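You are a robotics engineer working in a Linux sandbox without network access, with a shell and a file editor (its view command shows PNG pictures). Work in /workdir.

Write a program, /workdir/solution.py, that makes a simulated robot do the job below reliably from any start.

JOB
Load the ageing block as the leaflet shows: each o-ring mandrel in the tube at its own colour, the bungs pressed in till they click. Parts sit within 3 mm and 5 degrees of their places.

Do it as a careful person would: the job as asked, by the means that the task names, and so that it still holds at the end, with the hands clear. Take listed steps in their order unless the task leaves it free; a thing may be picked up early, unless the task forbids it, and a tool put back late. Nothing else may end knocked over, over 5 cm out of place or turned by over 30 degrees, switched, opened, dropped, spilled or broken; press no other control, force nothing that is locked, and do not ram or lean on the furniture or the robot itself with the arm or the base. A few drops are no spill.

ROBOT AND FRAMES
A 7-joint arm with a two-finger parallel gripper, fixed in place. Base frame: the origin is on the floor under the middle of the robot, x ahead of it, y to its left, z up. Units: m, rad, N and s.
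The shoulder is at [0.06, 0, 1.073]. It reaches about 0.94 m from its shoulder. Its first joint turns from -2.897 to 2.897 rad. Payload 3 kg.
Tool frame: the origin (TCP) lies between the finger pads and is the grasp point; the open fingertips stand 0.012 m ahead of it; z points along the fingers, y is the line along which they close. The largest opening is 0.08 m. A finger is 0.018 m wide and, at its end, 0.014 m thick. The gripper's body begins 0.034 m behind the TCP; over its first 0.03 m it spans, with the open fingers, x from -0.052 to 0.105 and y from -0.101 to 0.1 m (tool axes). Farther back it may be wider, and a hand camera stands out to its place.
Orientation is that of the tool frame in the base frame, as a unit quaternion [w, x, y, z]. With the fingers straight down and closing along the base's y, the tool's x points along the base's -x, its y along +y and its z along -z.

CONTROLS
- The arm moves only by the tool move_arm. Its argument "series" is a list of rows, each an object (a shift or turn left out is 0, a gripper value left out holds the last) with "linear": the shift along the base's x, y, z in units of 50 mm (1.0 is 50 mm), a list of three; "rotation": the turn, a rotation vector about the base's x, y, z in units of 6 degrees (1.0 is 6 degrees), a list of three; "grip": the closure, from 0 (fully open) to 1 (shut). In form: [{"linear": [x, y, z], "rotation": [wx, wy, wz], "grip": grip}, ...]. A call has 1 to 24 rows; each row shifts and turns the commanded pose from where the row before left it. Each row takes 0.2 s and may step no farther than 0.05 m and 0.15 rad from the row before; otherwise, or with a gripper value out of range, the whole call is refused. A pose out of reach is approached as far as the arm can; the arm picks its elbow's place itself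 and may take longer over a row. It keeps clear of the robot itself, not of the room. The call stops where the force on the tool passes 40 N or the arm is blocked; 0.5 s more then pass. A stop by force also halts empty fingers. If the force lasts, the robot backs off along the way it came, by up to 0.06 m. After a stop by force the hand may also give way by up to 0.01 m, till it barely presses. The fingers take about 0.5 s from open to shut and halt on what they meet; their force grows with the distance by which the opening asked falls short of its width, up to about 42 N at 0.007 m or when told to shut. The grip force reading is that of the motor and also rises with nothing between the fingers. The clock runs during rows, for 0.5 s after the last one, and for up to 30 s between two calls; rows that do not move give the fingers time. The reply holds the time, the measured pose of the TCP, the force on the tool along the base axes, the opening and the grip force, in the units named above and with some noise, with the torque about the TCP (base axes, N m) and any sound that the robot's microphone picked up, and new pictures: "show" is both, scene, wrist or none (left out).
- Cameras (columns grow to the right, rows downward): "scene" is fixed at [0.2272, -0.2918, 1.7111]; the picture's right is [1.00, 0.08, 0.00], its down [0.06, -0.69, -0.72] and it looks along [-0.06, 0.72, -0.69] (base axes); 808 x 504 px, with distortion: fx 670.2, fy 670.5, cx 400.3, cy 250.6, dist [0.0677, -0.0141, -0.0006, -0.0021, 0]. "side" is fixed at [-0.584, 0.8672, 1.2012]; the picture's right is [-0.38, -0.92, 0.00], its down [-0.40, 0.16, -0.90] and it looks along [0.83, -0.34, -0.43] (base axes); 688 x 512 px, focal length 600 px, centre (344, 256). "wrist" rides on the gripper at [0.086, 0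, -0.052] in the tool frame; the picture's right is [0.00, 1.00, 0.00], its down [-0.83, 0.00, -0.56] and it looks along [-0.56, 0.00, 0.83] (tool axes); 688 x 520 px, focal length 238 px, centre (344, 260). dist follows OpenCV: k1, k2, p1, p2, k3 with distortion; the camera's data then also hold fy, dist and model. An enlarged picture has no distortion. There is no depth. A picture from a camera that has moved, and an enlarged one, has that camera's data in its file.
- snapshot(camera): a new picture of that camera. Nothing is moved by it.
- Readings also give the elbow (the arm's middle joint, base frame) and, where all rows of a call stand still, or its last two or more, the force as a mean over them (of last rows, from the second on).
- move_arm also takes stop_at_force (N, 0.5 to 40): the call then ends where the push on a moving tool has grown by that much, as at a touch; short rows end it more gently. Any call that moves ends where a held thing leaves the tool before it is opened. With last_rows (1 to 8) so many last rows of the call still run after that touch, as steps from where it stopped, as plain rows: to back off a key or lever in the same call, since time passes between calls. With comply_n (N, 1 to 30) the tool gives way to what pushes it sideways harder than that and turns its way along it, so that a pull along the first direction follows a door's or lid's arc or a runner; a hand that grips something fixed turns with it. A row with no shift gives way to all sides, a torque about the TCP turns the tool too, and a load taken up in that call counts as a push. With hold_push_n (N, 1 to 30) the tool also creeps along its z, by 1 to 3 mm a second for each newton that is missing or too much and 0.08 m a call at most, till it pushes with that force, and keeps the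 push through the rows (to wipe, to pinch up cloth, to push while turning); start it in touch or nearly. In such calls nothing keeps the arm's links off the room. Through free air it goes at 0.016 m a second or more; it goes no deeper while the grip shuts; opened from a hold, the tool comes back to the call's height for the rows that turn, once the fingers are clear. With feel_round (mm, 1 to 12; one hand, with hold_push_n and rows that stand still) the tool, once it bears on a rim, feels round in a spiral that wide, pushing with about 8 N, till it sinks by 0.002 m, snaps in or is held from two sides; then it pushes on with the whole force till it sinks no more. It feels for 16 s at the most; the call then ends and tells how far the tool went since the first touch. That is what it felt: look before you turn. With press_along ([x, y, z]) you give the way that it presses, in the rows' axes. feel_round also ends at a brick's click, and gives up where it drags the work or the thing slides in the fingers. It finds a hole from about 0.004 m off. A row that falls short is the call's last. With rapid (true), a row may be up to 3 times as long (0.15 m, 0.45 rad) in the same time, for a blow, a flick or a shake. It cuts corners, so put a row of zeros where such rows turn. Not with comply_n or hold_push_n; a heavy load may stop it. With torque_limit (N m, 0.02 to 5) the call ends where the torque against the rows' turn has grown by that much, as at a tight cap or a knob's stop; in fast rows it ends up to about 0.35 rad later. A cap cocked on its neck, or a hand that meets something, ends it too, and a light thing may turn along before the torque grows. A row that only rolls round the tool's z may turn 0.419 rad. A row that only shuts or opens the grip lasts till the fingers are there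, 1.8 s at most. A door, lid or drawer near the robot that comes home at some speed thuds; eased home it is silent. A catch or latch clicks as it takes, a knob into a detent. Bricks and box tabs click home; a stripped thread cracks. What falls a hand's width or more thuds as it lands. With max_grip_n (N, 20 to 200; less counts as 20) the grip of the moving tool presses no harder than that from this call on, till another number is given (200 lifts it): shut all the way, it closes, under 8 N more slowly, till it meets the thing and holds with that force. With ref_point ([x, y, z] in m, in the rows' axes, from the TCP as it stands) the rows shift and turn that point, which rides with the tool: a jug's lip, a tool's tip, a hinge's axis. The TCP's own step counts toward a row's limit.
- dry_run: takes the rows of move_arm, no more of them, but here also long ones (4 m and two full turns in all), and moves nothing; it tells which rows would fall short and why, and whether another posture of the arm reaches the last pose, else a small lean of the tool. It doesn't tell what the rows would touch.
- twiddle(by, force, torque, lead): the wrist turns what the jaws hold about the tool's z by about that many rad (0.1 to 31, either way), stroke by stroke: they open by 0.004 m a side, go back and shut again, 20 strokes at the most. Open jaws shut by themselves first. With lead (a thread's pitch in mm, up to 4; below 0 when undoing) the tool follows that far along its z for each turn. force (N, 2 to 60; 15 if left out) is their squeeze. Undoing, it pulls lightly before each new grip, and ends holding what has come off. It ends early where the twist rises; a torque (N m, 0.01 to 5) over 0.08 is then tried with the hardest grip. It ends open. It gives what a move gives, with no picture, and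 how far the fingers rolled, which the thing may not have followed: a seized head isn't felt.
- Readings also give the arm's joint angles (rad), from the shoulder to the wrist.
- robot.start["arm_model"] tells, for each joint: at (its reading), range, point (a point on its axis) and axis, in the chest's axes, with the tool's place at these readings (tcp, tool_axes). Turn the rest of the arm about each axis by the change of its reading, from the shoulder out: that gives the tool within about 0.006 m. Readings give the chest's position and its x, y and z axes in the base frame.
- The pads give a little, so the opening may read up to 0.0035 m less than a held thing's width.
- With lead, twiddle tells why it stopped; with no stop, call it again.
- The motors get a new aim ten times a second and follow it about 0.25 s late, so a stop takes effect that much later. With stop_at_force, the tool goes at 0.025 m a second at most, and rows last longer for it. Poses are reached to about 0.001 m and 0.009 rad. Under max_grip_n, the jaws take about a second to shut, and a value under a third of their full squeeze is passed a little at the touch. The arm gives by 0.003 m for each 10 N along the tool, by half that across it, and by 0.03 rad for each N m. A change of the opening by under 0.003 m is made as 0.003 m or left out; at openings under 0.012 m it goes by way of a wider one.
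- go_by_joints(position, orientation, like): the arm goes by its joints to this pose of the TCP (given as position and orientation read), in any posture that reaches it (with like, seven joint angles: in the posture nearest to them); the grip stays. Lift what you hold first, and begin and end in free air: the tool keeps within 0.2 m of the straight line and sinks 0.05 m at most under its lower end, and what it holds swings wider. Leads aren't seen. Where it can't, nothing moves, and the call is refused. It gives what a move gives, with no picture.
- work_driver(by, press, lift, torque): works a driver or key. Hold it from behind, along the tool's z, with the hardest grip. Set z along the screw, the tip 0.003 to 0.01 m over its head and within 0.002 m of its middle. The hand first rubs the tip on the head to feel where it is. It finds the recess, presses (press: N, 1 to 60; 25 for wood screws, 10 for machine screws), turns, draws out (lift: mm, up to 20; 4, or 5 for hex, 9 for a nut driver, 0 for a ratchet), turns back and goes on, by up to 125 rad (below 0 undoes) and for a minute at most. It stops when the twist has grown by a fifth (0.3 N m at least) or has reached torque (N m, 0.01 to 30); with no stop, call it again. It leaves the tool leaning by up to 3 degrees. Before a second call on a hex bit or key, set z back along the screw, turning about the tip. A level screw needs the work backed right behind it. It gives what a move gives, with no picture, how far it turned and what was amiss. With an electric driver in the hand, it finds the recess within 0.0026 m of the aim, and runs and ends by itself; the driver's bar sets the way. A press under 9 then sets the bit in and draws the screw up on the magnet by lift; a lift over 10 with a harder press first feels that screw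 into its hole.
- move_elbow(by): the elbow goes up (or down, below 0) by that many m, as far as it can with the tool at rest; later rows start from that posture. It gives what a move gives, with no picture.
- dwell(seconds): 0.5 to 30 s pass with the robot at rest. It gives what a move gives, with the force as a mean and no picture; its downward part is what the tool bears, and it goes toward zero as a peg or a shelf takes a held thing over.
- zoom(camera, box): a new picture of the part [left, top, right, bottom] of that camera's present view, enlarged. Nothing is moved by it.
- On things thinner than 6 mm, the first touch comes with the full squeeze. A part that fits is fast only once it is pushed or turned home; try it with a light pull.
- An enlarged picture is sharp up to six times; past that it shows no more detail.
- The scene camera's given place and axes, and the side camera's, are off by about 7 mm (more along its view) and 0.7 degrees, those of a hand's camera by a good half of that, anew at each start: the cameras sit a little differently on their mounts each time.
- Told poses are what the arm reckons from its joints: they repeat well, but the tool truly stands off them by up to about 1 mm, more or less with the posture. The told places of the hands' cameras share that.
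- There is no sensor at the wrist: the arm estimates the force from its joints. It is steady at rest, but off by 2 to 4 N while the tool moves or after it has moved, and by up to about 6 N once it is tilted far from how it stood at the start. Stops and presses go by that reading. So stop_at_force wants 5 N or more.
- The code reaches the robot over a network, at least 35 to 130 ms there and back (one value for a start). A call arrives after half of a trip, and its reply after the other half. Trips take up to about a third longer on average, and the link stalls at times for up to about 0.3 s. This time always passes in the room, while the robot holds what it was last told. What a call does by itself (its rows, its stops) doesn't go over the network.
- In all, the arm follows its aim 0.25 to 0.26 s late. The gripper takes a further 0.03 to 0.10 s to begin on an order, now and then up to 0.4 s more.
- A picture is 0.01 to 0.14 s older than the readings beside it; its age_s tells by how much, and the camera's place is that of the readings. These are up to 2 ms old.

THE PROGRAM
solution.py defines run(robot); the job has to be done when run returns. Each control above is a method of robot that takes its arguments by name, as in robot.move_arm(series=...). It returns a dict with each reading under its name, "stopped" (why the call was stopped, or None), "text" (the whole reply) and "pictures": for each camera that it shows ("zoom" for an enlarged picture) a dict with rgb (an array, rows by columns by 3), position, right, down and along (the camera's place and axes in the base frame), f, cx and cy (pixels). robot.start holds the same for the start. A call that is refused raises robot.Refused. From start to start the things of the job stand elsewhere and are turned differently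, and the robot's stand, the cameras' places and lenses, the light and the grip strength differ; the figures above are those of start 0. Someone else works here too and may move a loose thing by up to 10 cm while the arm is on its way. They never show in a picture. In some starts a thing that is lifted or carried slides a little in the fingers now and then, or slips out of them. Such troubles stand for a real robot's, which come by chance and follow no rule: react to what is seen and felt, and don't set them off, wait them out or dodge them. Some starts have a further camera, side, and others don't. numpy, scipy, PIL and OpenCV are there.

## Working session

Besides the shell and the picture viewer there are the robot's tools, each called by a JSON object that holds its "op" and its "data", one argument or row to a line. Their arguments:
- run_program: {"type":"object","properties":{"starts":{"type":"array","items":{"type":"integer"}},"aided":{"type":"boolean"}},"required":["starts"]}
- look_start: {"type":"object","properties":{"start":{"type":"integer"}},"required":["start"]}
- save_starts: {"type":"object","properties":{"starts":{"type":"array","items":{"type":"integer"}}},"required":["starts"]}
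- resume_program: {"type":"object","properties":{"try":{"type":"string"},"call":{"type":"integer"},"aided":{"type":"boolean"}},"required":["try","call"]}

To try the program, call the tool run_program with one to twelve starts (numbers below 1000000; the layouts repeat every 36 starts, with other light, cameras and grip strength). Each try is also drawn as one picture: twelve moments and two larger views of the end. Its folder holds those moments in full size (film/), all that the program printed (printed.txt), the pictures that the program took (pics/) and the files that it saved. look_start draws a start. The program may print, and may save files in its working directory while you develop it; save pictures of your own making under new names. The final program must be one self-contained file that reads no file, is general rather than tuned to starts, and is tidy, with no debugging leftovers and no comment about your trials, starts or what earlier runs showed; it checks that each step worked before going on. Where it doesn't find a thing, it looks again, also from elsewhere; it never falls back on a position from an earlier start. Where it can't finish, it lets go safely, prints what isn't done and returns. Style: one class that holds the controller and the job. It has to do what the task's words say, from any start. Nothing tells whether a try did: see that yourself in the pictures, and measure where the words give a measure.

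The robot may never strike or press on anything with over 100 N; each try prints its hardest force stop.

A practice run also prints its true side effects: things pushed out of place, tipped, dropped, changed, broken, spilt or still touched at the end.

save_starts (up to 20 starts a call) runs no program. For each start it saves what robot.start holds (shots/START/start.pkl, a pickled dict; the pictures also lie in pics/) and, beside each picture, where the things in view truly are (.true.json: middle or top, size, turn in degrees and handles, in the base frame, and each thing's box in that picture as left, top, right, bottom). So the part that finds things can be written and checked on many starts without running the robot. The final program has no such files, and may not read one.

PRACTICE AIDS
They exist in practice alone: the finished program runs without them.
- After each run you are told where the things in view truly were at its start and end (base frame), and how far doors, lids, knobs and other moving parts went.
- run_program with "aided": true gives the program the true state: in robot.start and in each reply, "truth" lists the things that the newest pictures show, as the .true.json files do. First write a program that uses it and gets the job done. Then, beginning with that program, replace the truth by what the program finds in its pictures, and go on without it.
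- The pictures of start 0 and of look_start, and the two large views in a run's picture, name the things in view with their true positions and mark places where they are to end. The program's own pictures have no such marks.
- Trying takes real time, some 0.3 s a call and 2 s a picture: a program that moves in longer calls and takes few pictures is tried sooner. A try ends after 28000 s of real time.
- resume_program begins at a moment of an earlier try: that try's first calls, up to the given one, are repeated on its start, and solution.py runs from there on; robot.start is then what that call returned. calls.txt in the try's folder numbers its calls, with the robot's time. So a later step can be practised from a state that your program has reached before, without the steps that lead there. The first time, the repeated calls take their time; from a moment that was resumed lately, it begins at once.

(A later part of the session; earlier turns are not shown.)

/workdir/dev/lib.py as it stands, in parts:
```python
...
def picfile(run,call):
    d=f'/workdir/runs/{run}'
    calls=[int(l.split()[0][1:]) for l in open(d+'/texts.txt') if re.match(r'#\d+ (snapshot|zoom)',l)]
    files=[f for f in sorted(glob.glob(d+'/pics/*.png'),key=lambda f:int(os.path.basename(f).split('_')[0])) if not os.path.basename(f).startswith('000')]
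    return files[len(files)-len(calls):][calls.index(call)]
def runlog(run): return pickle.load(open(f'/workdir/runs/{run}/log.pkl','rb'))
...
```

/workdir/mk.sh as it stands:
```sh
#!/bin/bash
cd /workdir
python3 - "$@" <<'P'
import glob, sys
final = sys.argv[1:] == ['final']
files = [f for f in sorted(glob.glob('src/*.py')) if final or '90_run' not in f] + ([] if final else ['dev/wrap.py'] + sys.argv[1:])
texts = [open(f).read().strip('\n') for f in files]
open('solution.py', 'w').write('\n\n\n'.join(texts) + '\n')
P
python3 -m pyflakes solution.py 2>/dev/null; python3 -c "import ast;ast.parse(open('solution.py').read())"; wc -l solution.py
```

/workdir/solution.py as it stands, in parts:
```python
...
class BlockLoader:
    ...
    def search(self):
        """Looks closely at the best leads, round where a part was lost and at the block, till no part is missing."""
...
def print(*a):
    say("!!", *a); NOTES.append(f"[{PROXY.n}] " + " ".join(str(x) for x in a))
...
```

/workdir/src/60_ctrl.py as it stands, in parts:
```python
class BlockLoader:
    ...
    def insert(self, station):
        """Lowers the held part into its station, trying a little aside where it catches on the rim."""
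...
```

{"op": "run_program", "data": {
  "starts": [170,146,147,148,149,150,151,152,153,154,155,156]
}}

```text
start 170: the program ran to its end; ended at 577 s after 409 calls; force stops 0; side effects: none; picture: runs/041_start170/film.png
truly, at the start (base frame, m): ageing block middle [0.543, 0.35, 0.757], turned -103.0 degrees; ageing tube middle [0.374, 0.673, 0.772], turned -10.0 degrees; ageing tube middle [0.403, 0.438, 0.772], turned -7.0 degrees; ageing tube middle [0.493, 0.609, 0.776], turned 2.0 degrees; ageing tube middle [0.495, 0.546, 0.776], turned 2.0 degrees; o-ring mandrel middle [0.599, 0.152, 0.762], turned 74.0 degrees; o-ring mandrel middle [0.356, 0.275, 0.762], turned 93.0 degrees; o-ring mandrel middle [0.54, 0.001, 0.762], turned -160.0 degrees; o-ring mandrel middle [0.388, 0.058, 0.762], turned -5.0 degrees; vent pipe middle [0.43, 0.156, 0.766], turned 13.0 degrees; vent pipe middle [0.44, 0.111, 0.766], turned 13.0 degrees; vent pipe middle [0.475, 0.166, 0.766], turned 13.0 degrees; vent pipe middle [0.485, 0.121, 0.766], turned 13.0 degrees; bored bung middle [0.392, 0.339, 0.742], turned 76.0 degrees; bored bung middle [0.346, 0.412, 0.742], turned -149.0 degrees; bored bung middle [0.428, 0.264, 0.742], turned 168.0 degrees
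truly, at the end (base frame, m): ageing block middle [0.543, 0.35, 0.757], turned -103.0 degrees; ageing tube middle [0.532, 0.265, 0.787], turned 34.0 degrees; ageing tube middle [0.558, 0.376, 0.787], turned 48.0 degrees; ageing tube middle [0.545, 0.32, 0.787], turned 70.0 degrees; ageing tube middle [0.571, 0.431, 0.787], turned -15.0 degrees; o-ring mandrel middle [0.572, 0.431, 0.781], turned 66.0 degrees; o-ring mandrel middle [0.559, 0.376, 0.781], turned 80.0 degrees; o-ring mandrel middle [0.546, 0.321, 0.781], turned -46.0 degrees; o-ring mandrel middle [0.532, 0.266, 0.781], turned 78.0 degrees; vent pipe middle [0.571, 0.431, 0.856], turned -31.0 degrees; vent pipe middle [0.559, 0.376, 0.856], turned -3.0 degrees; vent pipe middle [0.545, 0.32, 0.856], turned -32.0 degrees; vent pipe middle [0.532, 0.265, 0.856], turned 0.0 degrees; bored bung middle [0.545, 0.32, 0.83], turned 160.0 degrees; bored bung middle [0.571, 0.431, 0.83], turned -105.0 degrees; bored bung middle [0.532, 0.265, 0.83], turned -56.0 degrees

loaded 16 clicked 4 calls 409 real 731

start 146: the program ran to its end; ended at 720 s after 504 calls; force stops 0; side effects: none; picture: runs/041_start146/film.png
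truly, at the start (base frame, m): ageing block middle [0.452, 0.632, 0.757], turned -48.0 degrees; ageing tube middle [0.22, 0.646, 0.772], turned -65.0 degrees; ageing tube middle [0.182, 0.717, 0.772], turned -175.0 degrees; ageing tube middle [0.137, 0.667, 0.772], turned 31.0 degrees; ageing tube middle [0.309, 0.807, 0.776], turned 34.0 degrees; o-ring mandrel middle [0.593, 0.532, 0.762], turned 133.0 degrees; o-ring mandrel middle [0.419, 0.342, 0.762], turned -15.0 degrees; o-ring mandrel middle [0.548, 0.396, 0.762], turned 102.0 degrees; o-ring mandrel middle [0.47, 0.416, 0.762], turned 92.0 degrees; vent pipe middle [0.385, 0.489, 0.766], turned 24.0 degrees; vent pipe middle [0.404, 0.447, 0.766], turned 24.0 degrees; vent pipe middle [0.427, 0.507, 0.766], turned 24.0 degrees; vent pipe middle [0.446, 0.465, 0.766], turned 24.0 degrees; bored bung middle [0.363, 0.568, 0.742], turned -100.0 degrees; bored bung middle [0.322, 0.645, 0.742], turned 21.0 degrees; bored bung middle [0.335, 0.512, 0.742], turned -38.0 degrees
truly, at the end (base frame, m): ageing block middle [0.452, 0.632, 0.757], turned -48.0 degrees; ageing tube middle [0.478, 0.616, 0.787], turned 18.0 degrees; ageing tube middle [0.402, 0.701, 0.787], turned -173.0 degrees; ageing tube middle [0.44, 0.659, 0.787], turned -118.0 degrees; ageing tube middle [0.516, 0.574, 0.787], turned 76.0 degrees; o-ring mandrel middle [0.402, 0.702, 0.781], turned -135.0 degrees; o-ring mandrel middle [0.439, 0.659, 0.781], turned -148.0 degrees; o-ring mandrel middle [0.478, 0.615, 0.781], turned -141.0 degrees; o-ring mandrel middle [0.516, 0.575, 0.781], turned 80.0 degrees; vent pipe middle [0.402, 0.701, 0.856], turned 4.0 degrees; vent pipe middle [0.439, 0.658, 0.856], turned 26.0 degrees; vent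 pipe middle [0.478, 0.616, 0.856], turned 9.0 degrees; vent pipe middle [0.516, 0.574, 0.856], turned 25.0 degrees; bored bung middle [0.516, 0.574, 0.83], turned -14.0 degrees; bored bung middle [0.44, 0.659, 0.83], turned -118.0 degrees; bored bung middle [0.478, 0.616, 0.83], turned 108.0 degrees
[78] Setback: the tube slipped out of the fingers.
[115] Setback: the tube slipped out of the fingers.
loaded 16 clicked 4 calls 504 real 902

start 147: the program ran to its end; ended at 621 s after 437 calls; force stops 0; side effects: none; picture: runs/041_start147/film.png
truly, at the start (base frame, m): ageing block middle [0.635, 0.273, 0.757], turned -42.0 degrees; ageing tube middle [0.491, 0.429, 0.772], turned -129.0 degrees; ageing tube middle [0.429, 0.437, 0.772], turned 116.0 degrees; ageing tube middle [0.421, 0.526, 0.772], turned 91.0 degrees; ageing tube middle [0.622, 0.461, 0.776], turned 4.0 degrees; o-ring mandrel middle [0.635, 0.092, 0.762], turned -174.0 degrees; o-ring mandrel middle [0.583, -0.059, 0.762], turned -2.0 degrees; o-ring mandrel middle [0.672, 0.042, 0.762], turned -160.0 degrees; o-ring mandrel middle [0.495, -0.033, 0.762], turned 11.0 degrees; vent pipe middle [0.509, 0.108, 0.766], turned -2.0 degrees; vent pipe middle [0.508, 0.062, 0.766], turned -2.0 degrees; vent pipe middle [0.555, 0.106, 0.766], turned -2.0 degrees; vent pipe middle [0.554, 0.06, 0.766], turned -2.0 degrees; bored bung middle [0.416, 0.305, 0.742], turned 2.0 degrees; bored bung middle [0.47, 0.337, 0.742], turned 9.0 degrees; bored bung middle [0.456, 0.242, 0.742], turned -175.0 degrees
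truly, at the end (base frame, m): ageing block middle [0.635, 0.273, 0.757], turned -42.0 degrees; ageing tube middle [0.704, 0.222, 0.787], turned -120.0 degrees; ageing tube middle [0.662, 0.261, 0.787], turned 108.0 degrees; ageing tube middle [0.62, 0.299, 0.787], turned -126.0 degrees; ageing tube middle [0.577, 0.337, 0.787], turned -120.0 degrees; o-ring mandrel middle [0.577, 0.336, 0.781], turned 96.0 degrees; o-ring mandrel middle [0.619, 0.299, 0.781], turned -126.0 degrees; o-ring mandrel middle [0.662, 0.26, 0.781], turned -135.0 degrees; o-ring mandrel middle [0.703, 0.222, 0.781], turned 69.0 degrees; vent pipe middle [0.578, 0.336, 0.856], turned 31.0 degrees; vent pipe middle [0.62, 0.299, 0.856], turned -31.0 degrees; vent pipe middle [0.661, 0.26, 0.856], turned -15.0 degrees; vent pipe middle [0.703, 0.222, 0.856], turned 15.0 degrees; bored bung middle [0.577, 0.337, 0.83], turned -30.0 degrees; bored bung middle [0.704, 0.222, 0.83], turned 60.0 degrees; bored bung middle [0.62, 0.299, 0.83], turned 54.0 degrees

loaded 16 clicked 4 calls 437 real 877

start 148: the program ran to its end; ended at 651 s after 456 calls; force stops 0; side effects: none; picture: runs/041_start148/film.png
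truly, at the start (base frame, m): ageing block middle [0.249, -0.575, 0.757], turned 0.0 degrees; ageing tube middle [0.531, -0.332, 0.772], turned -25.0 degrees; ageing tube middle [0.319, -0.464, 0.772], turned -39.0 degrees; ageing tube middle [0.606, -0.483, 0.772], turned -20.0 degrees; ageing tube middle [0.411, -0.478, 0.776], turned -103.0 degrees; o-ring mandrel middle [-0.058, -0.575, 0.762], turned -33.0 degrees; o-ring mandrel middle [0.053, -0.493, 0.762], turned 78.0 degrees; o-ring mandrel middle [-0.012, -0.447, 0.762], turned -63.0 degrees; o-ring mandrel middle [-0.073, -0.434, 0.762], turned -100.0 degrees; vent pipe middle [0.183, -0.447, 0.766], turned -79.0 degrees; vent pipe middle [0.137, -0.455, 0.766], turned -79.0 degrees; vent pipe middle [0.191, -0.492, 0.766], turned -79.0 degrees; vent pipe middle [0.146, -0.5, 0.766], turned -79.0 degrees; bored bung middle [0.342, -0.358, 0.742], turned -41.0 degrees; bored bung middle [0.258, -0.369, 0.742], turned -123.0 degrees; bored bung middle [0.068, -0.312, 0.742], turned 62.0 degrees
truly, at the end (base frame, m): ageing block middle [0.249, -0.575, 0.757], turned 0.0 degrees; ageing tube middle [0.335, -0.565, 0.787], turned 101.0 degrees; ageing tube middle [0.163, -0.566, 0.787], turned 56.0 degrees; ageing tube middle [0.221, -0.566, 0.787], turned -115.0 degrees; ageing tube middle [0.278, -0.565, 0.787], turned -22.0 degrees; o-ring mandrel middle [0.164, -0.566, 0.781], turned 115.0 degrees; o-ring mandrel middle [0.222, -0.565, 0.781], turned -86.0 degrees; o-ring mandrel middle [0.277, -0.566, 0.781], turned 36.0 degrees; o-ring mandrel middle [0.334, -0.566, 0.781], turned 79.0 degrees; vent pipe middle [0.164, -0.566, 0.856], turned -123.0 degrees; vent pipe middle [0.221, -0.566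, 0.856], turned -79.0 degrees; vent pipe middle [0.278, -0.566, 0.856], turned -49.0 degrees; vent pipe middle [0.334, -0.565, 0.856], turned -139.0 degrees; bored bung middle [0.163, -0.566, 0.83], turned 146.0 degrees; bored bung middle [0.221, -0.566, 0.83], turned 155.0 degrees; bored bung middle [0.335, -0.565, 0.83], turned -79.0 degrees

loaded 16 clicked 4 calls 456 real 913

start 149: the program ran to its end; ended at 708 s after 469 calls; force stops 0; side effects: none; picture: runs/041_start149/film.png
truly, at the start (base frame, m): ageing block middle [0.338, 0.579, 0.757], turned -43.0 degrees; ageing tube middle [-0.056, 0.808, 0.772], turned -104.0 degrees; ageing tube middle [0.085, 0.761, 0.776], turned 51.0 degrees; ageing tube middle [0.076, 0.851, 0.776], turned 51.0 degrees; ageing tube middle [0.215, 0.731, 0.772], turned -74.0 degrees; o-ring mandrel middle [0.349, 0.392, 0.762], turned -27.0 degrees; o-ring mandrel middle [0.213, 0.422, 0.762], turned 16.0 degrees; o-ring mandrel middle [0.486, 0.352, 0.762], turned 41.0 degrees; o-ring mandrel middle [0.289, 0.34, 0.762], turned 65.0 degrees; vent pipe middle [0.444, 0.472, 0.766], turned 36.0 degrees; vent pipe middle [0.471, 0.434, 0.766], turned 36.0 degrees; vent pipe middle [0.482, 0.499, 0.766], turned 36.0 degrees; vent pipe middle [0.509, 0.461, 0.766], turned 36.0 degrees; bored bung middle [0.058, 0.5, 0.742], turned -121.0 degrees; bored bung middle [0.151, 0.602, 0.742], turned -62.0 degrees; bored bung middle [0.107, 0.441, 0.742], turned -6.0 degrees
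truly, at the end (base frame, m): ageing block middle [0.338, 0.579, 0.757], turned -43.0 degrees; ageing tube middle [0.365, 0.566, 0.787], turned -74.0 degrees; ageing tube middle [0.323, 0.605, 0.787], turned 17.0 degrees; ageing tube middle [0.406, 0.528, 0.787], turned 153.0 degrees; ageing tube middle [0.281, 0.643, 0.787], turned -172.0 degrees; o-ring mandrel middle [0.281, 0.643, 0.781], turned -76.0 degrees; o-ring mandrel middle [0.323, 0.604, 0.781], turned 38.0 degrees; o-ring mandrel middle [0.365, 0.566, 0.781], turned 104.0 degrees; o-ring mandrel middle [0.407, 0.527, 0.781], turned 151.0 degrees; vent pipe middle [0.406, 0.528, 0.856], turned 95.0 degrees; vent pipe middle [0.281, 0.642, 0.856], turned 15.0 degrees; vent pipe middle [0.365, 0.565, 0.856], turned 75.0 degrees; vent pipe middle [0.323, 0.605, 0.856], turned 8.0 degrees; bored bung middle [0.281, 0.643, 0.83], turned -172.0 degrees; bored bung middle [0.406, 0.528, 0.83], turned 63.0 degrees; bored bung middle [0.323, 0.605, 0.83], turned 17.0 degrees
[242] Setback: a bung isn't where it was.
loaded 16 clicked 4 calls 469 real 947

start 150: the program ran to its end; ended at 1164 s after 686 calls; force stops 0; side effects: none; picture: runs/041_start150/film.png
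truly, at the start (base frame, m): ageing block middle [0.581, 0.424, 0.757], turned 148.0 degrees; ageing tube middle [0.264, 0.487, 0.772], turned -85.0 degrees; ageing tube middle [0.215, 0.43, 0.772], turned 13.0 degrees; ageing tube middle [0.285, 0.711, 0.772], turned 167.0 degrees; ageing tube middle [0.373, 0.648, 0.776], turned 63.0 degrees; o-ring mandrel middle [0.696, 0.248, 0.762], turned 74.0 degrees; o-ring mandrel middle [0.65, 0.207, 0.762], turned 106.0 degrees; o-ring mandrel middle [0.646, 0.104, 0.762], turned 54.0 degrees; o-ring mandrel middle [0.631, 0.012, 0.762], turned -101.0 degrees; vent pipe middle [0.51, 0.19, 0.766], turned 61.0 degrees; vent pipe middle [0.55, 0.167, 0.766], turned 61.0 degrees; vent pipe middle [0.533, 0.23, 0.766], turned 61.0 degrees; vent pipe middle [0.573, 0.207, 0.766], turned 61.0 degrees; bored bung middle [0.318, 0.382, 0.742], turned -28.0 degrees; bored bung middle [0.436, 0.54, 0.742], turned -175.0 degrees; bored bung middle [0.427, 0.351, 0.742], turned -144.0 degrees
truly, at the end (base frame, m): ageing block middle [0.581, 0.424, 0.757], turned 148.0 degrees; ageing tube middle [0.552, 0.431, 0.787], turned -108.0 degrees; ageing tube middle [0.648, 0.371, 0.787], turned 21.0 degrees; ageing tube middle [0.6, 0.401, 0.787], turned -79.0 degrees; ageing tube middle [0.503, 0.462, 0.787], turned 116.0 degrees; o-ring mandrel middle [0.649, 0.37, 0.781], turned -145.0 degrees; o-ring mandrel middle [0.6, 0.402, 0.781], turned -53.0 degrees; o-ring mandrel middle [0.552, 0.432, 0.781], turned 119.0 degrees; o-ring mandrel middle [0.502, 0.463, 0.781], turned 4.0 degrees; vent pipe middle [0.6, 0.401, 0.856], turned 164.0 degrees; vent pipe middle [0.649, 0.371, 0.856], turned 55.0 degrees; vent pipe middle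 [0.552, 0.431, 0.856], turned 46.0 degrees; vent pipe middle [0.549, 0.386, 0.737], turned -125.0 degrees; bored bung middle [0.6, 0.401, 0.83], turned 101.0 degrees; bored bung middle [0.503, 0.462, 0.83], turned 26.0 degrees; bored bung middle [0.648, 0.371, 0.83], turned -69.0 degrees
[60] Setback: the tube slipped out of the fingers.
[120] Setback: the tube slipped out of the fingers.
[412] Setback: the pipe slipped out of the fingers.
[488] Setback: the pipe slipped out of the fingers.
[540] Setback: no pipe can be reached.
[564] Setback: no pipe can be reached.
[590] Setback: no pipe can be reached.
[614] Setback: no pipe can be reached.
[638] Setback: no pipe can be reached.
[662] Setback: no pipe can be reached.
[685] Setback: no pipe can be reached.
[686] Not done: the green station, from its pipe on.
loaded 15 clicked 4 calls 686 real 1256

start 151: the program ran to its end; ended at 606 s after 415 calls; force stops 0; side effects: none; picture: runs/041_start151/film.png
truly, at the start (base frame, m): ageing block middle [0.22, 0.656, 0.757], turned -35.0 degrees; ageing tube middle [-0.112, 0.676, 0.776], turned 57.0 degrees; ageing tube middle [0.083, 0.636, 0.772], turned -141.0 degrees; ageing tube middle [0.013, 0.8, 0.772], turned -176.0 degrees; ageing tube middle [0.081, 0.76, 0.772], turned 91.0 degrees; o-ring mandrel middle [0.338, 0.523, 0.762], turned 89.0 degrees; o-ring mandrel middle [0.261, 0.346, 0.762], turned -27.0 degrees; o-ring mandrel middle [0.344, 0.36, 0.762], turned 130.0 degrees; o-ring mandrel middle [0.244, 0.284, 0.762], turned -74.0 degrees; vent pipe middle [0.374, 0.46, 0.766], turned 26.0 degrees; vent pipe middle [0.395, 0.418, 0.766], turned 26.0 degrees; vent pipe middle [0.416, 0.48, 0.766], turned 26.0 degrees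; vent pipe middle [0.436, 0.439, 0.766], turned 26.0 degrees; bored bung middle [0.045, 0.557, 0.742], turned 81.0 degrees; bored bung middle [0.12, 0.527, 0.742], turned -110.0 degrees; bored bung middle [0.24, 0.484, 0.742], turned 175.0 degrees
truly, at the end (base frame, m): ageing block middle [0.22, 0.656, 0.757], turned -35.0 degrees; ageing tube middle [0.202, 0.679, 0.787], turned 83.0 degrees; ageing tube middle [0.155, 0.712, 0.787], turned -73.0 degrees; ageing tube middle [0.296, 0.615, 0.787], turned 56.0 degrees; ageing tube middle [0.249, 0.647, 0.787], turned -177.0 degrees; o-ring mandrel middle [0.155, 0.712, 0.781], turned -162.0 degrees; o-ring mandrel middle [0.202, 0.679, 0.781], turned 35.0 degrees; o-ring mandrel middle [0.249, 0.647, 0.781], turned -112.0 degrees; o-ring mandrel middle [0.295, 0.615, 0.781], turned 110.0 degrees; vent pipe middle [0.155, 0.712, 0.856], turned 25.0 degrees; vent pipe middle [0.202, 0.679, 0.856], turned 53.0 degrees; vent pipe middle [0.249, 0.647, 0.856], turned 25.0 degrees; vent pipe middle [0.295, 0.614, 0.856], turned 40.0 degrees; bored bung middle [0.202, 0.679, 0.83], turned 173.0 degrees; bored bung middle [0.296, 0.615, 0.83], turned 146.0 degrees; bored bung middle [0.155, 0.712, 0.83], turned -73.0 degrees

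loaded 16 clicked 4 calls 415 real 807

start 152: the program ran to its end; ended at 573 s after 412 calls; force stops 0; side effects: none; picture: runs/041_start152/film.png
truly, at the start (base frame, m): ageing block middle [0.687, 0.324, 0.757], turned -119.0 degrees; ageing tube middle [0.517, 0.533, 0.772], turned -43.0 degrees; ageing tube middle [0.485, 0.605, 0.772], turned -101.0 degrees; ageing tube middle [0.573, 0.659, 0.772], turned -94.0 degrees; ageing tube middle [0.683, 0.505, 0.776], turned -3.0 degrees; o-ring mandrel middle [0.743, 0.069, 0.762], turned -94.0 degrees; o-ring mandrel middle [0.523, 0.07, 0.762], turned 132.0 degrees; o-ring mandrel middle [0.743, 0.01, 0.762], turned 11.0 degrees; o-ring mandrel middle [0.559, 0.019, 0.762], turned 108.0 degrees; vent pipe middle [0.572, 0.173, 0.766], turned 0.0 degrees; vent pipe middle [0.572, 0.127, 0.766], turned 0.0 degrees; vent pipe middle [0.618, 0.173, 0.766], turned 0.0 degrees; vent pipe middle [0.618, 0.127, 0.766], turned 0.0 degrees; bored bung middle [0.474, 0.42, 0.742], turned 80.0 degrees; bored bung middle [0.538, 0.449, 0.742], turned -19.0 degrees; bored bung middle [0.533, 0.287, 0.742], turned -72.0 degrees
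truly, at the end (base frame, m): ageing block middle [0.687, 0.324, 0.757], turned -119.0 degrees; ageing tube middle [0.736, 0.394, 0.787], turned 25.0 degrees; ageing tube middle [0.708, 0.344, 0.787], turned 27.0 degrees; ageing tube middle [0.653, 0.245, 0.787], turned -85.0 degrees; ageing tube middle [0.681, 0.295, 0.787], turned 18.0 degrees; o-ring mandrel middle [0.736, 0.394, 0.781], turned 29.0 degrees; o-ring mandrel middle [0.709, 0.345, 0.781], turned -79.0 degrees; o-ring mandrel middle [0.681, 0.294, 0.781], turned 9.0 degrees; o-ring mandrel middle [0.652, 0.244, 0.781], turned 137.0 degrees; vent pipe middle [0.736, 0.394, 0.856], turned -54.0 degrees; vent pipe middle [0.708, 0.345, 0.856], turned -25.0 degrees; vent pipe middle [0.653, 0.245, 0.856], turned -25.0 degrees; vent pipe middle [0.68, 0.295, 0.856], turned -53.0 degrees; bored bung middle [0.681, 0.295, 0.83], turned 108.0 degrees; bored bung middle [0.708, 0.344, 0.83], turned 117.0 degrees; bored bung middle [0.653, 0.245, 0.83], turned 5.0 degrees

loaded 16 clicked 4 calls 412 real 784

start 153: the program ran to its end; ended at 806 s after 539 calls; force stops 0; side effects: none; picture: runs/041_start153/film.png
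truly, at the start (base frame, m): ageing block middle [0.632, 0.249, 0.757], turned -118.0 degrees; ageing tube middle [0.458, 0.514, 0.772], turned -28.0 degrees; ageing tube middle [0.494, 0.346, 0.772], turned -132.0 degrees; ageing tube middle [0.645, 0.642, 0.772], turned -14.0 degrees; ageing tube middle [0.591, 0.432, 0.776], turned 6.0 degrees; o-ring mandrel middle [0.466, -0.03, 0.762], turned 66.0 degrees; o-ring mandrel middle [0.422, 0.066, 0.762], turned -81.0 degrees; o-ring mandrel middle [0.527, -0.056, 0.762], turned 127.0 degrees; o-ring mandrel middle [0.476, -0.119, 0.762], turned -165.0 degrees; vent pipe middle [0.592, 0.066, 0.766], turned -13.0 degrees; vent pipe middle [0.582, 0.022, 0.766], turned -13.0 degrees; vent pipe middle [0.637, 0.056, 0.766], turned -13.0 degrees; vent pipe middle [0.627, 0.011, 0.766], turned -13.0 degrees; bored bung middle [0.499, 0.26, 0.742], turned 150.0 degrees; bored bung middle [0.433, 0.32, 0.742], turned 170.0 degrees; bored bung middle [0.51, 0.094, 0.742], turned -1.0 degrees
truly, at the end (base frame, m): ageing block middle [0.632, 0.249, 0.757], turned -118.0 degrees; ageing tube middle [0.627, 0.219, 0.787], turned -53.0 degrees; ageing tube middle [0.653, 0.27, 0.787], turned -106.0 degrees; ageing tube middle [0.6, 0.169, 0.787], turned 126.0 degrees; ageing tube middle [0.68, 0.32, 0.787], turned 44.0 degrees; o-ring mandrel middle [0.679, 0.32, 0.781], turned 131.0 degrees; o-ring mandrel middle [0.654, 0.27, 0.781], turned -83.0 degrees; o-ring mandrel middle [0.627, 0.218, 0.781], turned 122.0 degrees; o-ring mandrel middle [0.6, 0.169, 0.781], turned 8.0 degrees; vent pipe middle [0.679, 0.321, 0.856], turned -55.0 degrees; vent pipe middle [0.653, 0.27, 0.856], turned -25.0 degrees; vent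 pipe middle [0.6, 0.169, 0.856], turned -15.0 degrees; vent pipe middle [0.626, 0.22, 0.856], turned -55.0 degrees; bored bung middle [0.6, 0.169, 0.83], turned -54.0 degrees; bored bung middle [0.68, 0.32, 0.83], turned -136.0 degrees; bored bung middle [0.653, 0.27, 0.83], turned 74.0 degrees
[146] Setback: the mandrel slipped out of the fingers.
[204] Setback: a mandrel isn't where it was.
[392] Setback: a bung isn't where it was.
loaded 16 clicked 4 calls 539 real 975

start 154: the program ran to its end; ended at 579 s after 421 calls; force stops 0; side effects: none; picture: runs/041_start154/film.png
truly, at the start (base frame, m): ageing block middle [0.166, 0.63, 0.757], turned -25.0 degrees; ageing tube middle [-0.205, 0.72, 0.772], turned -78.0 degrees; ageing tube middle [-0.184, 0.616, 0.772], turned 54.0 degrees; ageing tube middle [0.009, 0.726, 0.772], turned 153.0 degrees; ageing tube middle [-0.043, 0.673, 0.776], turned 42.0 degrees; o-ring mandrel middle [0.331, 0.413, 0.762], turned 10.0 degrees; o-ring mandrel middle [0.202, 0.377, 0.762], turned -81.0 degrees; o-ring mandrel middle [0.321, 0.35, 0.762], turned 21.0 degrees; o-ring mandrel middle [0.308, 0.294, 0.762], turned 56.0 degrees; vent pipe middle [0.256, 0.494, 0.766], turned 22.0 degrees; vent pipe middle [0.273, 0.452, 0.766], turned 22.0 degrees; vent pipe middle [0.298, 0.512, 0.766], turned 22.0 degrees; vent pipe middle [0.316, 0.469, 0.766], turned 22.0 degrees; bored bung middle [0.001, 0.593, 0.742], turned -78.0 degrees; bored bung middle [0.027, 0.477, 0.742], turned -10.0 degrees; bored bung middle [0.085, 0.525, 0.742], turned 178.0 degrees
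truly, at the end (base frame, m): ageing block middle [0.166, 0.63, 0.757], turned -25.0 degrees; ageing tube middle [0.248, 0.601, 0.787], turned 36.0 degrees; ageing tube middle [0.144, 0.65, 0.787], turned 80.0 degrees; ageing tube middle [0.196, 0.626, 0.787], turned -27.0 degrees; ageing tube middle [0.093, 0.675, 0.787], turned 100.0 degrees; o-ring mandrel middle [0.092, 0.675, 0.781], turned 72.0 degrees; o-ring mandrel middle [0.144, 0.649, 0.781], turned -25.0 degrees; o-ring mandrel middle [0.196, 0.625, 0.781], turned -154.0 degrees; o-ring mandrel middle [0.248, 0.601, 0.781], turned 122.0 degrees; vent pipe middle [0.144, 0.65, 0.856], turned 35.0 degrees; vent pipe middle [0.195, 0.626, 0.856], turned 28.0 degrees; vent pipe middle [0.248, 0.602, 0.856], turned 25.0 degrees; vent pipe middle [0.093, 0.674, 0.856], turned 38.0 degrees; bored bung middle [0.248, 0.601, 0.83], turned 126.0 degrees; bored bung middle [0.144, 0.65, 0.83], turned 80.0 degrees; bored bung middle [0.093, 0.675, 0.83], turned -80.0 degrees

loaded 16 clicked 4 calls 421 real 777

start 155: the program ran to its end; ended at 580 s after 414 calls; force stops 0; side effects: none; picture: runs/041_start155/film.png
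truly, at the start (base frame, m): ageing block middle [0.731, 0.227, 0.757], turned -85.0 degrees; ageing tube middle [0.611, 0.597, 0.772], turned -107.0 degrees; ageing tube middle [0.476, 0.49, 0.772], turned 15.0 degrees; ageing tube middle [0.746, 0.548, 0.772], turned 100.0 degrees; ageing tube middle [0.535, 0.345, 0.772], turned 122.0 degrees; o-ring mandrel middle [0.75, 0.043, 0.762], turned 166.0 degrees; o-ring mandrel middle [0.559, -0.029, 0.762], turned -69.0 degrees; o-ring mandrel middle [0.654, -0.069, 0.762], turned 23.0 degrees; o-ring mandrel middle [0.487, -0.068, 0.762], turned 75.0 degrees; vent pipe middle [0.572, 0.073, 0.766], turned 0.0 degrees; vent pipe middle [0.572, 0.027, 0.766], turned 0.0 degrees; vent pipe middle [0.618, 0.073, 0.766], turned 0.0 degrees; vent pipe middle [0.618, 0.027, 0.766], turned 0.0 degrees; bored bung middle [0.527, 0.28, 0.742], turned -130.0 degrees; bored bung middle [0.589, 0.193, 0.742], turned -75.0 degrees; bored bung middle [0.498, 0.162, 0.742], turned -66.0 degrees
truly, at the end (base frame, m): ageing block middle [0.732, 0.227, 0.757], turned -85.0 degrees; ageing tube middle [0.743, 0.2, 0.787], turned -23.0 degrees; ageing tube middle [0.733, 0.313, 0.787], turned 135.0 degrees; ageing tube middle [0.748, 0.143, 0.787], turned -170.0 degrees; ageing tube middle [0.738, 0.256, 0.787], turned -130.0 degrees; o-ring mandrel middle [0.732, 0.312, 0.781], turned -70.0 degrees; o-ring mandrel middle [0.737, 0.256, 0.781], turned 76.0 degrees; o-ring mandrel middle [0.744, 0.199, 0.781], turned 137.0 degrees; o-ring mandrel middle [0.748, 0.143, 0.781], turned 171.0 degrees; vent pipe middle [0.732, 0.313, 0.856], turned -22.0 degrees; vent pipe middle [0.737, 0.256, 0.856], turned 20.0 degrees; vent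 pipe middle [0.743, 0.199, 0.856], turned -35.0 degrees; vent pipe middle [0.748, 0.142, 0.856], turned 10.0 degrees; bored bung middle [0.743, 0.2, 0.83], turned -23.0 degrees; bored bung middle [0.733, 0.313, 0.83], turned 45.0 degrees; bored bung middle [0.738, 0.256, 0.83], turned 50.0 degrees

loaded 16 clicked 4 calls 414 real 743

start 156: the program ran to its end; ended at 605 s after 434 calls; force stops 0; side effects: none; picture: runs/041_start156/film.png
truly, at the start (base frame, m): ageing block middle [0.31, 0.566, 0.757], turned -22.0 degrees; ageing tube middle [-0.06, 0.671, 0.772], turned 123.0 degrees; ageing tube middle [0.008, 0.528, 0.772], turned 161.0 degrees; ageing tube middle [0.19, 0.689, 0.772], turned 27.0 degrees; ageing tube middle [0.149, 0.653, 0.772], turned -109.0 degrees; o-ring mandrel middle [0.426, 0.273, 0.762], turned -80.0 degrees; o-ring mandrel middle [0.266, 0.291, 0.762], turned 50.0 degrees; o-ring mandrel middle [0.511, 0.418, 0.762], turned -37.0 degrees; o-ring mandrel middle [0.354, 0.233, 0.762], turned 114.0 degrees; vent pipe middle [0.357, 0.378, 0.766], turned 35.0 degrees; vent pipe middle [0.384, 0.34, 0.766], turned 35.0 degrees; vent pipe middle [0.395, 0.404, 0.766], turned 35.0 degrees; vent pipe middle [0.421, 0.367, 0.766], turned 35.0 degrees; bored bung middle [0.095, 0.46, 0.742], turned 39.0 degrees; bored bung middle [0.172, 0.491, 0.742], turned -173.0 degrees; bored bung middle [0.267, 0.435, 0.742], turned 168.0 degrees
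truly, at the end (base frame, m): ageing block middle [0.31, 0.566, 0.757], turned -22.0 degrees; ageing tube middle [0.235, 0.606, 0.787], turned -134.0 degrees; ageing tube middle [0.34, 0.563, 0.787], turned -127.0 degrees; ageing tube middle [0.287, 0.585, 0.787], turned 148.0 degrees; ageing tube middle [0.393, 0.542, 0.787], turned -53.0 degrees; o-ring mandrel middle [0.235, 0.607, 0.781], turned -11.0 degrees; o-ring mandrel middle [0.286, 0.585, 0.781], turned 173.0 degrees; o-ring mandrel middle [0.339, 0.563, 0.781], turned -7.0 degrees; o-ring mandrel middle [0.392, 0.543, 0.781], turned 174.0 degrees; vent pipe middle [0.34, 0.563, 0.856], turned 15.0 degrees; vent pipe middle [0.392, 0.542, 0.856], turned 45.0 degrees; vent pipe middle [0.234, 0.606, 0.856], turned 34.0 degrees; vent pipe middle [0.287, 0.585, 0.856], turned 55.0 degrees; bored bung middle [0.34, 0.563, 0.83], turned 143.0 degrees; bored bung middle [0.235, 0.606, 0.83], turned -44.0 degrees; bored bung middle [0.393, 0.542, 0.83], turned -53.0 degrees
[293] Setback: a bung isn't where it was.
loaded 16 clicked 4 calls 434 real 810
```

```bash
cd /workdir; cat src/15_parts.py | sed -n 1,44p; cat src/35_hand.py | sed -n 1,60p; grep -n "found\|^pipe\|!!\|STOP" runs/041_start150/detail.txt | tail -22 | cut -c1-170; python3 - <<'E'
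import sys; sys.path.insert(0,'dev')
from lib import *
run='041_start150'; log=runlog(run)
ins=[l for l in log if l[0]=='inspect'][-1]
ims=[cv2.resize(cv2.imread(picfile(run,c)),(420,420)) for c in ins[1][:3]]
cv2.imwrite('pics/m150.png', np.hstack(ims))
E
```

```text
def o_ring(height):
    """Profile corners of one ring on a mandrel, and of the stem above it."""
    corners = [(9 + 2.4 * np.sin(angle), height - 2.4 * np.cos(angle), "own") for angle in np.arange(-1, 8) * 30 * DEG]
    return [(6.8, height - 1, "own"), *corners, (6.8, height + 1, "plain")]


# The parts are turned shapes, listed in the leaflet's order. A profile runs from the foot to the top:
# radius and height in mm, and the material from there on ("own" is a mandrel's colour).
# hold, width: how far from the foot the fingers take it, and how wide it is there.
# entry, seat: over the block's top, the rim that the foot passes and where the foot ends up.
# body, core: heights at which its shade shows, and within what radius.
# falls: the tilts in degrees at which it may lie. rights: those from which it stands up when let go.
KINDS = {
    "tube": Record(
        profile=[(0, 0, "glass"), (14, 0, "glass"), (15, 1.5, "glass"), (15, 73, "band"), (15, 79, "glass"),
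                 (15, 85, "glass"), (0, 85, "glass")],
        length=85 * MM, radius=15 * MM, hold=76 * MM, width=30 * MM, entry=0.0, seat=-40 * MM,
        shade="glass", body=np.array([12, 30, 48, 66]) * MM, core=12 * MM,
        falls=(90, 180), rights=(0,)),
    "mandrel": Record(
        profile=[(0, 0, "plain"), (11, 0, "plain"), (12, 1, "plain"), (12, 4.5, "plain"), (6.8, 4.5, "plain"),
                 *o_ring(14.5), *o_ring(26.5), *o_ring(38.5), (6.8, 48, "own"), (6.95, 48.2, "own"),
                 (6.95, 63, "own"), (6.05, 64, "own"), (0, 64, "own")],
        length=64 * MM, radius=12 * MM, hold=62 * MM, width=14 * MM, entry=45 * MM, seat=-36 * MM,
        shade=None, body=np.array([27, 39, 52, 62]) * MM, core=6 * MM,
        falls=(91, 180), rights=(0,)),
    "bung": Record(
        profile=[(0, 0, "rubber"), (11, 0, "rubber"), (12.7, 6, "rubber"), (12.7, 12.5, "rubber"),
                 (16.5, 12.5, "rubber"), (16.5, 23, "rubber"), (15.6, 24, "rubber"), (5.65, 24, "rubber"),
                 (4.4, 20, "rubber"), (4.4, 5, "rubber"), (0, 5, "rubber")],
        length=24 * MM, radius=16.5 * MM, hold=22 * MM, width=33 * MM, entry=45 * MM, seat=33 * MM,
        shade="rubber", body=np.array([22]) * MM, core=15 * MM,
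        falls=(90, 70, 180), rights=(0, 10, 20)),
    "pipe": Record(
        profile=[(0, 0, "plain"), (3.2, 0, "plain"), (4, 1.2, "plain"), (4, 17, "plain"), (7, 17, "plain"),
                 (7, 28, "plain"), (4, 28, "plain"), (4, 62, "plain"), (2.9, 62, "black"), (2.9, 50, "black"),
                 (0, 50, "black")],
        length=62 * MM, radius=7 * MM, hold=52 * MM, width=8 * MM, entry=57 * MM, seat=40 * MM,
        shade="slate", body=np.array([23, 40, 55]) * MM, core=4 * MM,
        falls=(93, 82), rights=()),
}

# The least edge support for a part seen from afar, in a search, from close by and in its seat;
# and by how much another pose in the fingers has to fit better to count as a slide.
def make_box(pose, low, high):
    """A box by its corners in the frame of a pose; with rows of corners, several boxes."""
    return Record(pose=pose, low=np.array(low, float), high=np.array(high, float))


def hand_box(tool, opening, rows=slice(None)):
    """The hand as boxes, or some of them. The fingers come last."""
    gap = opening / 2 / MM
    boxes = np.array([
        [(-22, -102, -75), (22, 102, -34)],
        [(-33, -102, -122), (33, 102, -75)],
        [(-53, -18, -88), (-22, 18, -41)],
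        [(65, -22, -88), (117, 22, -40)],
        [(22, -8, -102), (75, 8, -68)],
        [(-80, -85, -260), (80, 85, -104)],
        [(-11, gap, -34), (11, gap + 27, -14)],
        [(-11, -gap - 27, -34), (11, -gap, -14)],
        [(-10, gap, -14), (10, gap + 19, -5)],
        [(-10, -gap - 19, -14), (10, -gap, -5)],
        [(-9, gap, -5), (9, gap + 14, 12)],
        [(-9, -gap - 14, -5), (9, -gap, 12)],
    ]) * MM
    return make_box(tool, boxes[rows, 0], boxes[rows, 1])


def tip_box(tool, opening):
    return hand_box(tool, opening, slice(-2, None))


def hand_view(picture, tool, opening, mount):
    """A view of the hand camera, placed by the tool's pose and the calibrated mount."""
    view = make_view(picture)
    view.tool, view.opening, view.told_axes = tool, opening, view.axes
    aim_view(view, mount)
    return view


def aim_view(view, mount):
    view.eye = apply(view.tool, CAMERA_MOUNT + mount[:3])
    view.axes = Rotation.from_rotvec(mount[3:]).as_matrix() @ view.told_axes


def hidden_by(view, box, points):
    """Which points have the box between them and the eye."""
    to_box = np.linalg.inv(box.pose)
    eye = apply(to_box, view.eye)
    rays = (apply(to_box, points) - eye)[..., None, :]
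    rays = np.where(np.abs(rays) < 1e-9, 1e-9, rays)
    first, second = (box.low - eye) / rays, (box.high - eye) / rays
    enter, leave = np.minimum(first, second).max(-1), np.maximum(first, second).min(-1)
    return ((enter < leave) & (enter > 0) & (enter < 1)).any(-1)


def hidden_by_hand(view, points):
    if view.tool is None:
        return np.zeros(points.shape[:-1], bool)
    hand = hand_box(view.tool, view.opening + 3 * MM, [0, 6, 7, 8, 9, 10, 11])
    return hidden_by(view, make_box(view.tool, hand.low - 1 * MM, hand.high + 1 * MM), points)


26:   STOP 60 stopped in row 4: the held thing left the tool; the commanded pose is now the measured one
27:!! Setback: the tube slipped out of the fingers.
57:   STOP 120 stopped in row 4: the held thing left the tool; the commanded pose is now the measured one
58:!! Setback: the tube slipped out of the fingers.
218:pipe 0 tilt 0 call 400 t 583.4: at [551. 168. 735.] turn 1 lean 0 hold [ 0.  0. 52.] open 24 plan s 0.4
221:   STOP 412 stopped in row 4: the held thing left the tool; the commanded pose is now the measured one
222:!! Setback: the pipe slipped out of the fingers.
235:pipe 0 tilt 0 call 436 t 637.4: at [544. 154. 735.] turn -8 lean 0 hold [ 0.  0. 52.] open 24 plan s 1.5
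248:pipe 1 tilt 0 call 458 t 668.6: at [509. 181. 735.] turn -2 lean 0 hold [ 0.  0. 52.] open 24 plan s 0.3
261:pipe 2 tilt 0 call 478 t 694.4: at [572. 191. 735.] turn -10 lean 0 hold [ 0.  0. 52.] open 24 plan s 0.2
265:   STOP 488 stopped in row 12: the held thing left the tool; the commanded pose is now the measured one
266:!! Setback: the pipe slipped out of the fingers.
285:   found pipe None 0.59 [550.1 387.4 736.7] tilt 91 yaw 145
287:pipe 2 tilt 0 call 521 t 764.6: at [535. 219. 735.] turn -5 lean 0 hold [ 0.  0. 52.] open 24 plan s 12.6
300:!! Setback: no pipe can be reached.
314:!! Setback: no pipe can be reached.
330:!! Setback: no pipe can be reached.
344:!! Setback: no pipe can be reached.
358:!! Setback: no pipe can be reached.
372:!! Setback: no pipe can be reached.
385:!! Setback: no pipe can be reached.
386:!! Not done: the green station, from its pipe on.
```

View /workdir/pics/m150.png

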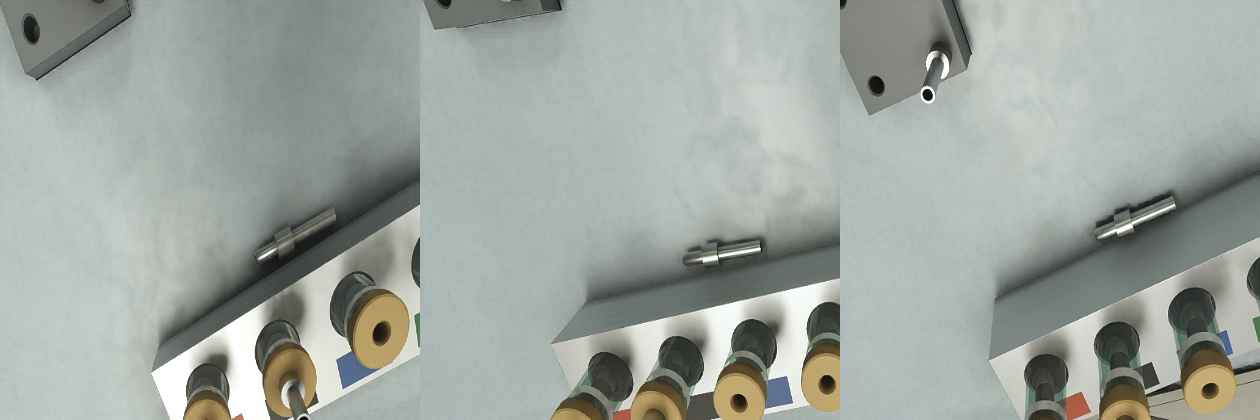

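```bash
cd /workdir; python3 - <<'E'
import re
s=open('solution.py').read()
for name in ("between_pads","rest_pose","follow_grip","fit_held","tool_axes","yaw_of","is_lying","middle_of","part_box"):
    m=re.search(r"def %s\(.*?(?=\n\n\n)"%name, s, re.S); print(m.group(0) if m else name+" none"); print()
E
cat dev/mkresume.py; cat dev/x_drop2.py | head -40
```

```text
def between_pads(grip):
    """A part's pose in the tool frame once the pads have squared and centred it."""
    axis = unit(grip[:3, 2] * [1, 0, 1])
    return make_pose(grip[:3, 3] * [1, 0, 1], np.column_stack([np.cross([0, 1, 0], axis), [0, 1, 0], axis]))

def rest_pose(kind, point, tilt, yaw):
    """The pose of a part that rests on a level top with its middle over a point, tilted towards yaw."""
    pose = make_pose([0, 0, 0], UP * yaw) @ make_pose([0, 0, 0], [0, tilt, 0])
    pose[:3, 3] = point - pose[:3, 2] * [1, 1, 0] * KINDS[kind].length / 2 - UP * lowest_point(kind, tilt)
    return pose

def follow_grip(view, part, grip):
    """The held part's pose in the tool frame, which was `grip`; a slide counts only if it fits clearly better."""
    fits = [fit_held(view, part, grip, 3 * MM, 0.4 * MM, 1 * DEG)]
    for slide, doubt in ((4 * MM, 0.0), (14 * MM, 0.03)):
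        pose, support = fit_held(view, part, grip, slide, slide, slide * 2 * DEG / MM)
        fits.append((pose, support - SURE[part.kind].slid - doubt))
    return np.linalg.inv(view.tool) @ best_fit(fits)[0]

def fit_held(view, part, grip, across, along, swing):
    """The pose of a part in the fingers, near the pose `grip` in the tool frame.

    The pads leave it free in their plane: to shift across and along its axis, and to swing, by up to these amounts.
    """
    pose = view.tool @ grip
    x, y, z = pose[:3, :3].T
    twists = np.array([shift_along(x, 1.0), shift_along(z, 1.0), turn_about(y, 1.0)])
    sweep = lattice(span(across, 1 * MM), span(along, 1 * MM), span(swing, 2 * MM / KINDS[part.kind].length)) @ twists
    doubts = np.minimum([[across], [along / 4], [swing / 4]], [[2 * MM], [2 * MM], [3 * DEG]])
    freedoms = np.array([*twists * doubts, shift_along(y, 0.5 * MM), turn_about(x, 0.3 * DEG)])
    return best_fit(fit_pose(view, functools.partial(visible_edges, view, part, squash=squash), pose, sweep, freedoms)
                    for squash in (1.0, BUNG_SQUASH)[: 1 + (part.kind == "bung")])

def tool_axes(yaw, lean=0.0):
    """Fingers down and the camera towards yaw; a lean tips the fingers away from the camera."""
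    x = heading(yaw)
    upright = np.column_stack([x, np.cross(-UP, x), -UP])
    return upright @ Rotation.from_rotvec([0, -lean, 0]).as_matrix()

def yaw_of(pose):
    return np.arctan2(-pose[0, 1], pose[1, 1])

def is_lying(pose):
    return abs(pose[2, 2]) < 0.8

def middle_of(part):
    return axis_point(part, KINDS[part.kind].length / 2)

def part_box(kind, pose):
    radius = KINDS[kind].radius
    return make_box(pose, [[-radius, -radius, 0.0]], [[radius, radius, KINDS[kind].length]])

# mkresume.py RUN INDEX [experiment.py]: solution.py that goes on from the INDEXth load of RUN
import sys,pickle,base64,zlib,subprocess
run,index=sys.argv[1],int(sys.argv[2])
st=[l for l in pickle.load(open(f'/workdir/runs/{run}/log.pkl','rb')) if l[0]=='state'][index]
subprocess.run(['/workdir/mk.sh'])
with open('/workdir/solution.py','a') as f:
    f.write(f"\nSTATE = {base64.b64encode(zlib.compress(pickle.dumps(st[2])))!r}\n")
    if len(sys.argv)>3: f.write(open(sys.argv[3]).read())
print('resume at call',st[1])


def EXPERIMENT(job):
    rng = np.random.default_rng(int(abs(job.robot.start["pictures"]["scene"]["position"][0]) * 1e6))
    LIMIT[0] = 5
    for kind in ("bung", "pipe"):
        for station in rng.permutation(4)[:2]:
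            DROP[(kind, int(station))] = int(rng.integers(3, 11))
    say(DROP)
    job.do_job()
```

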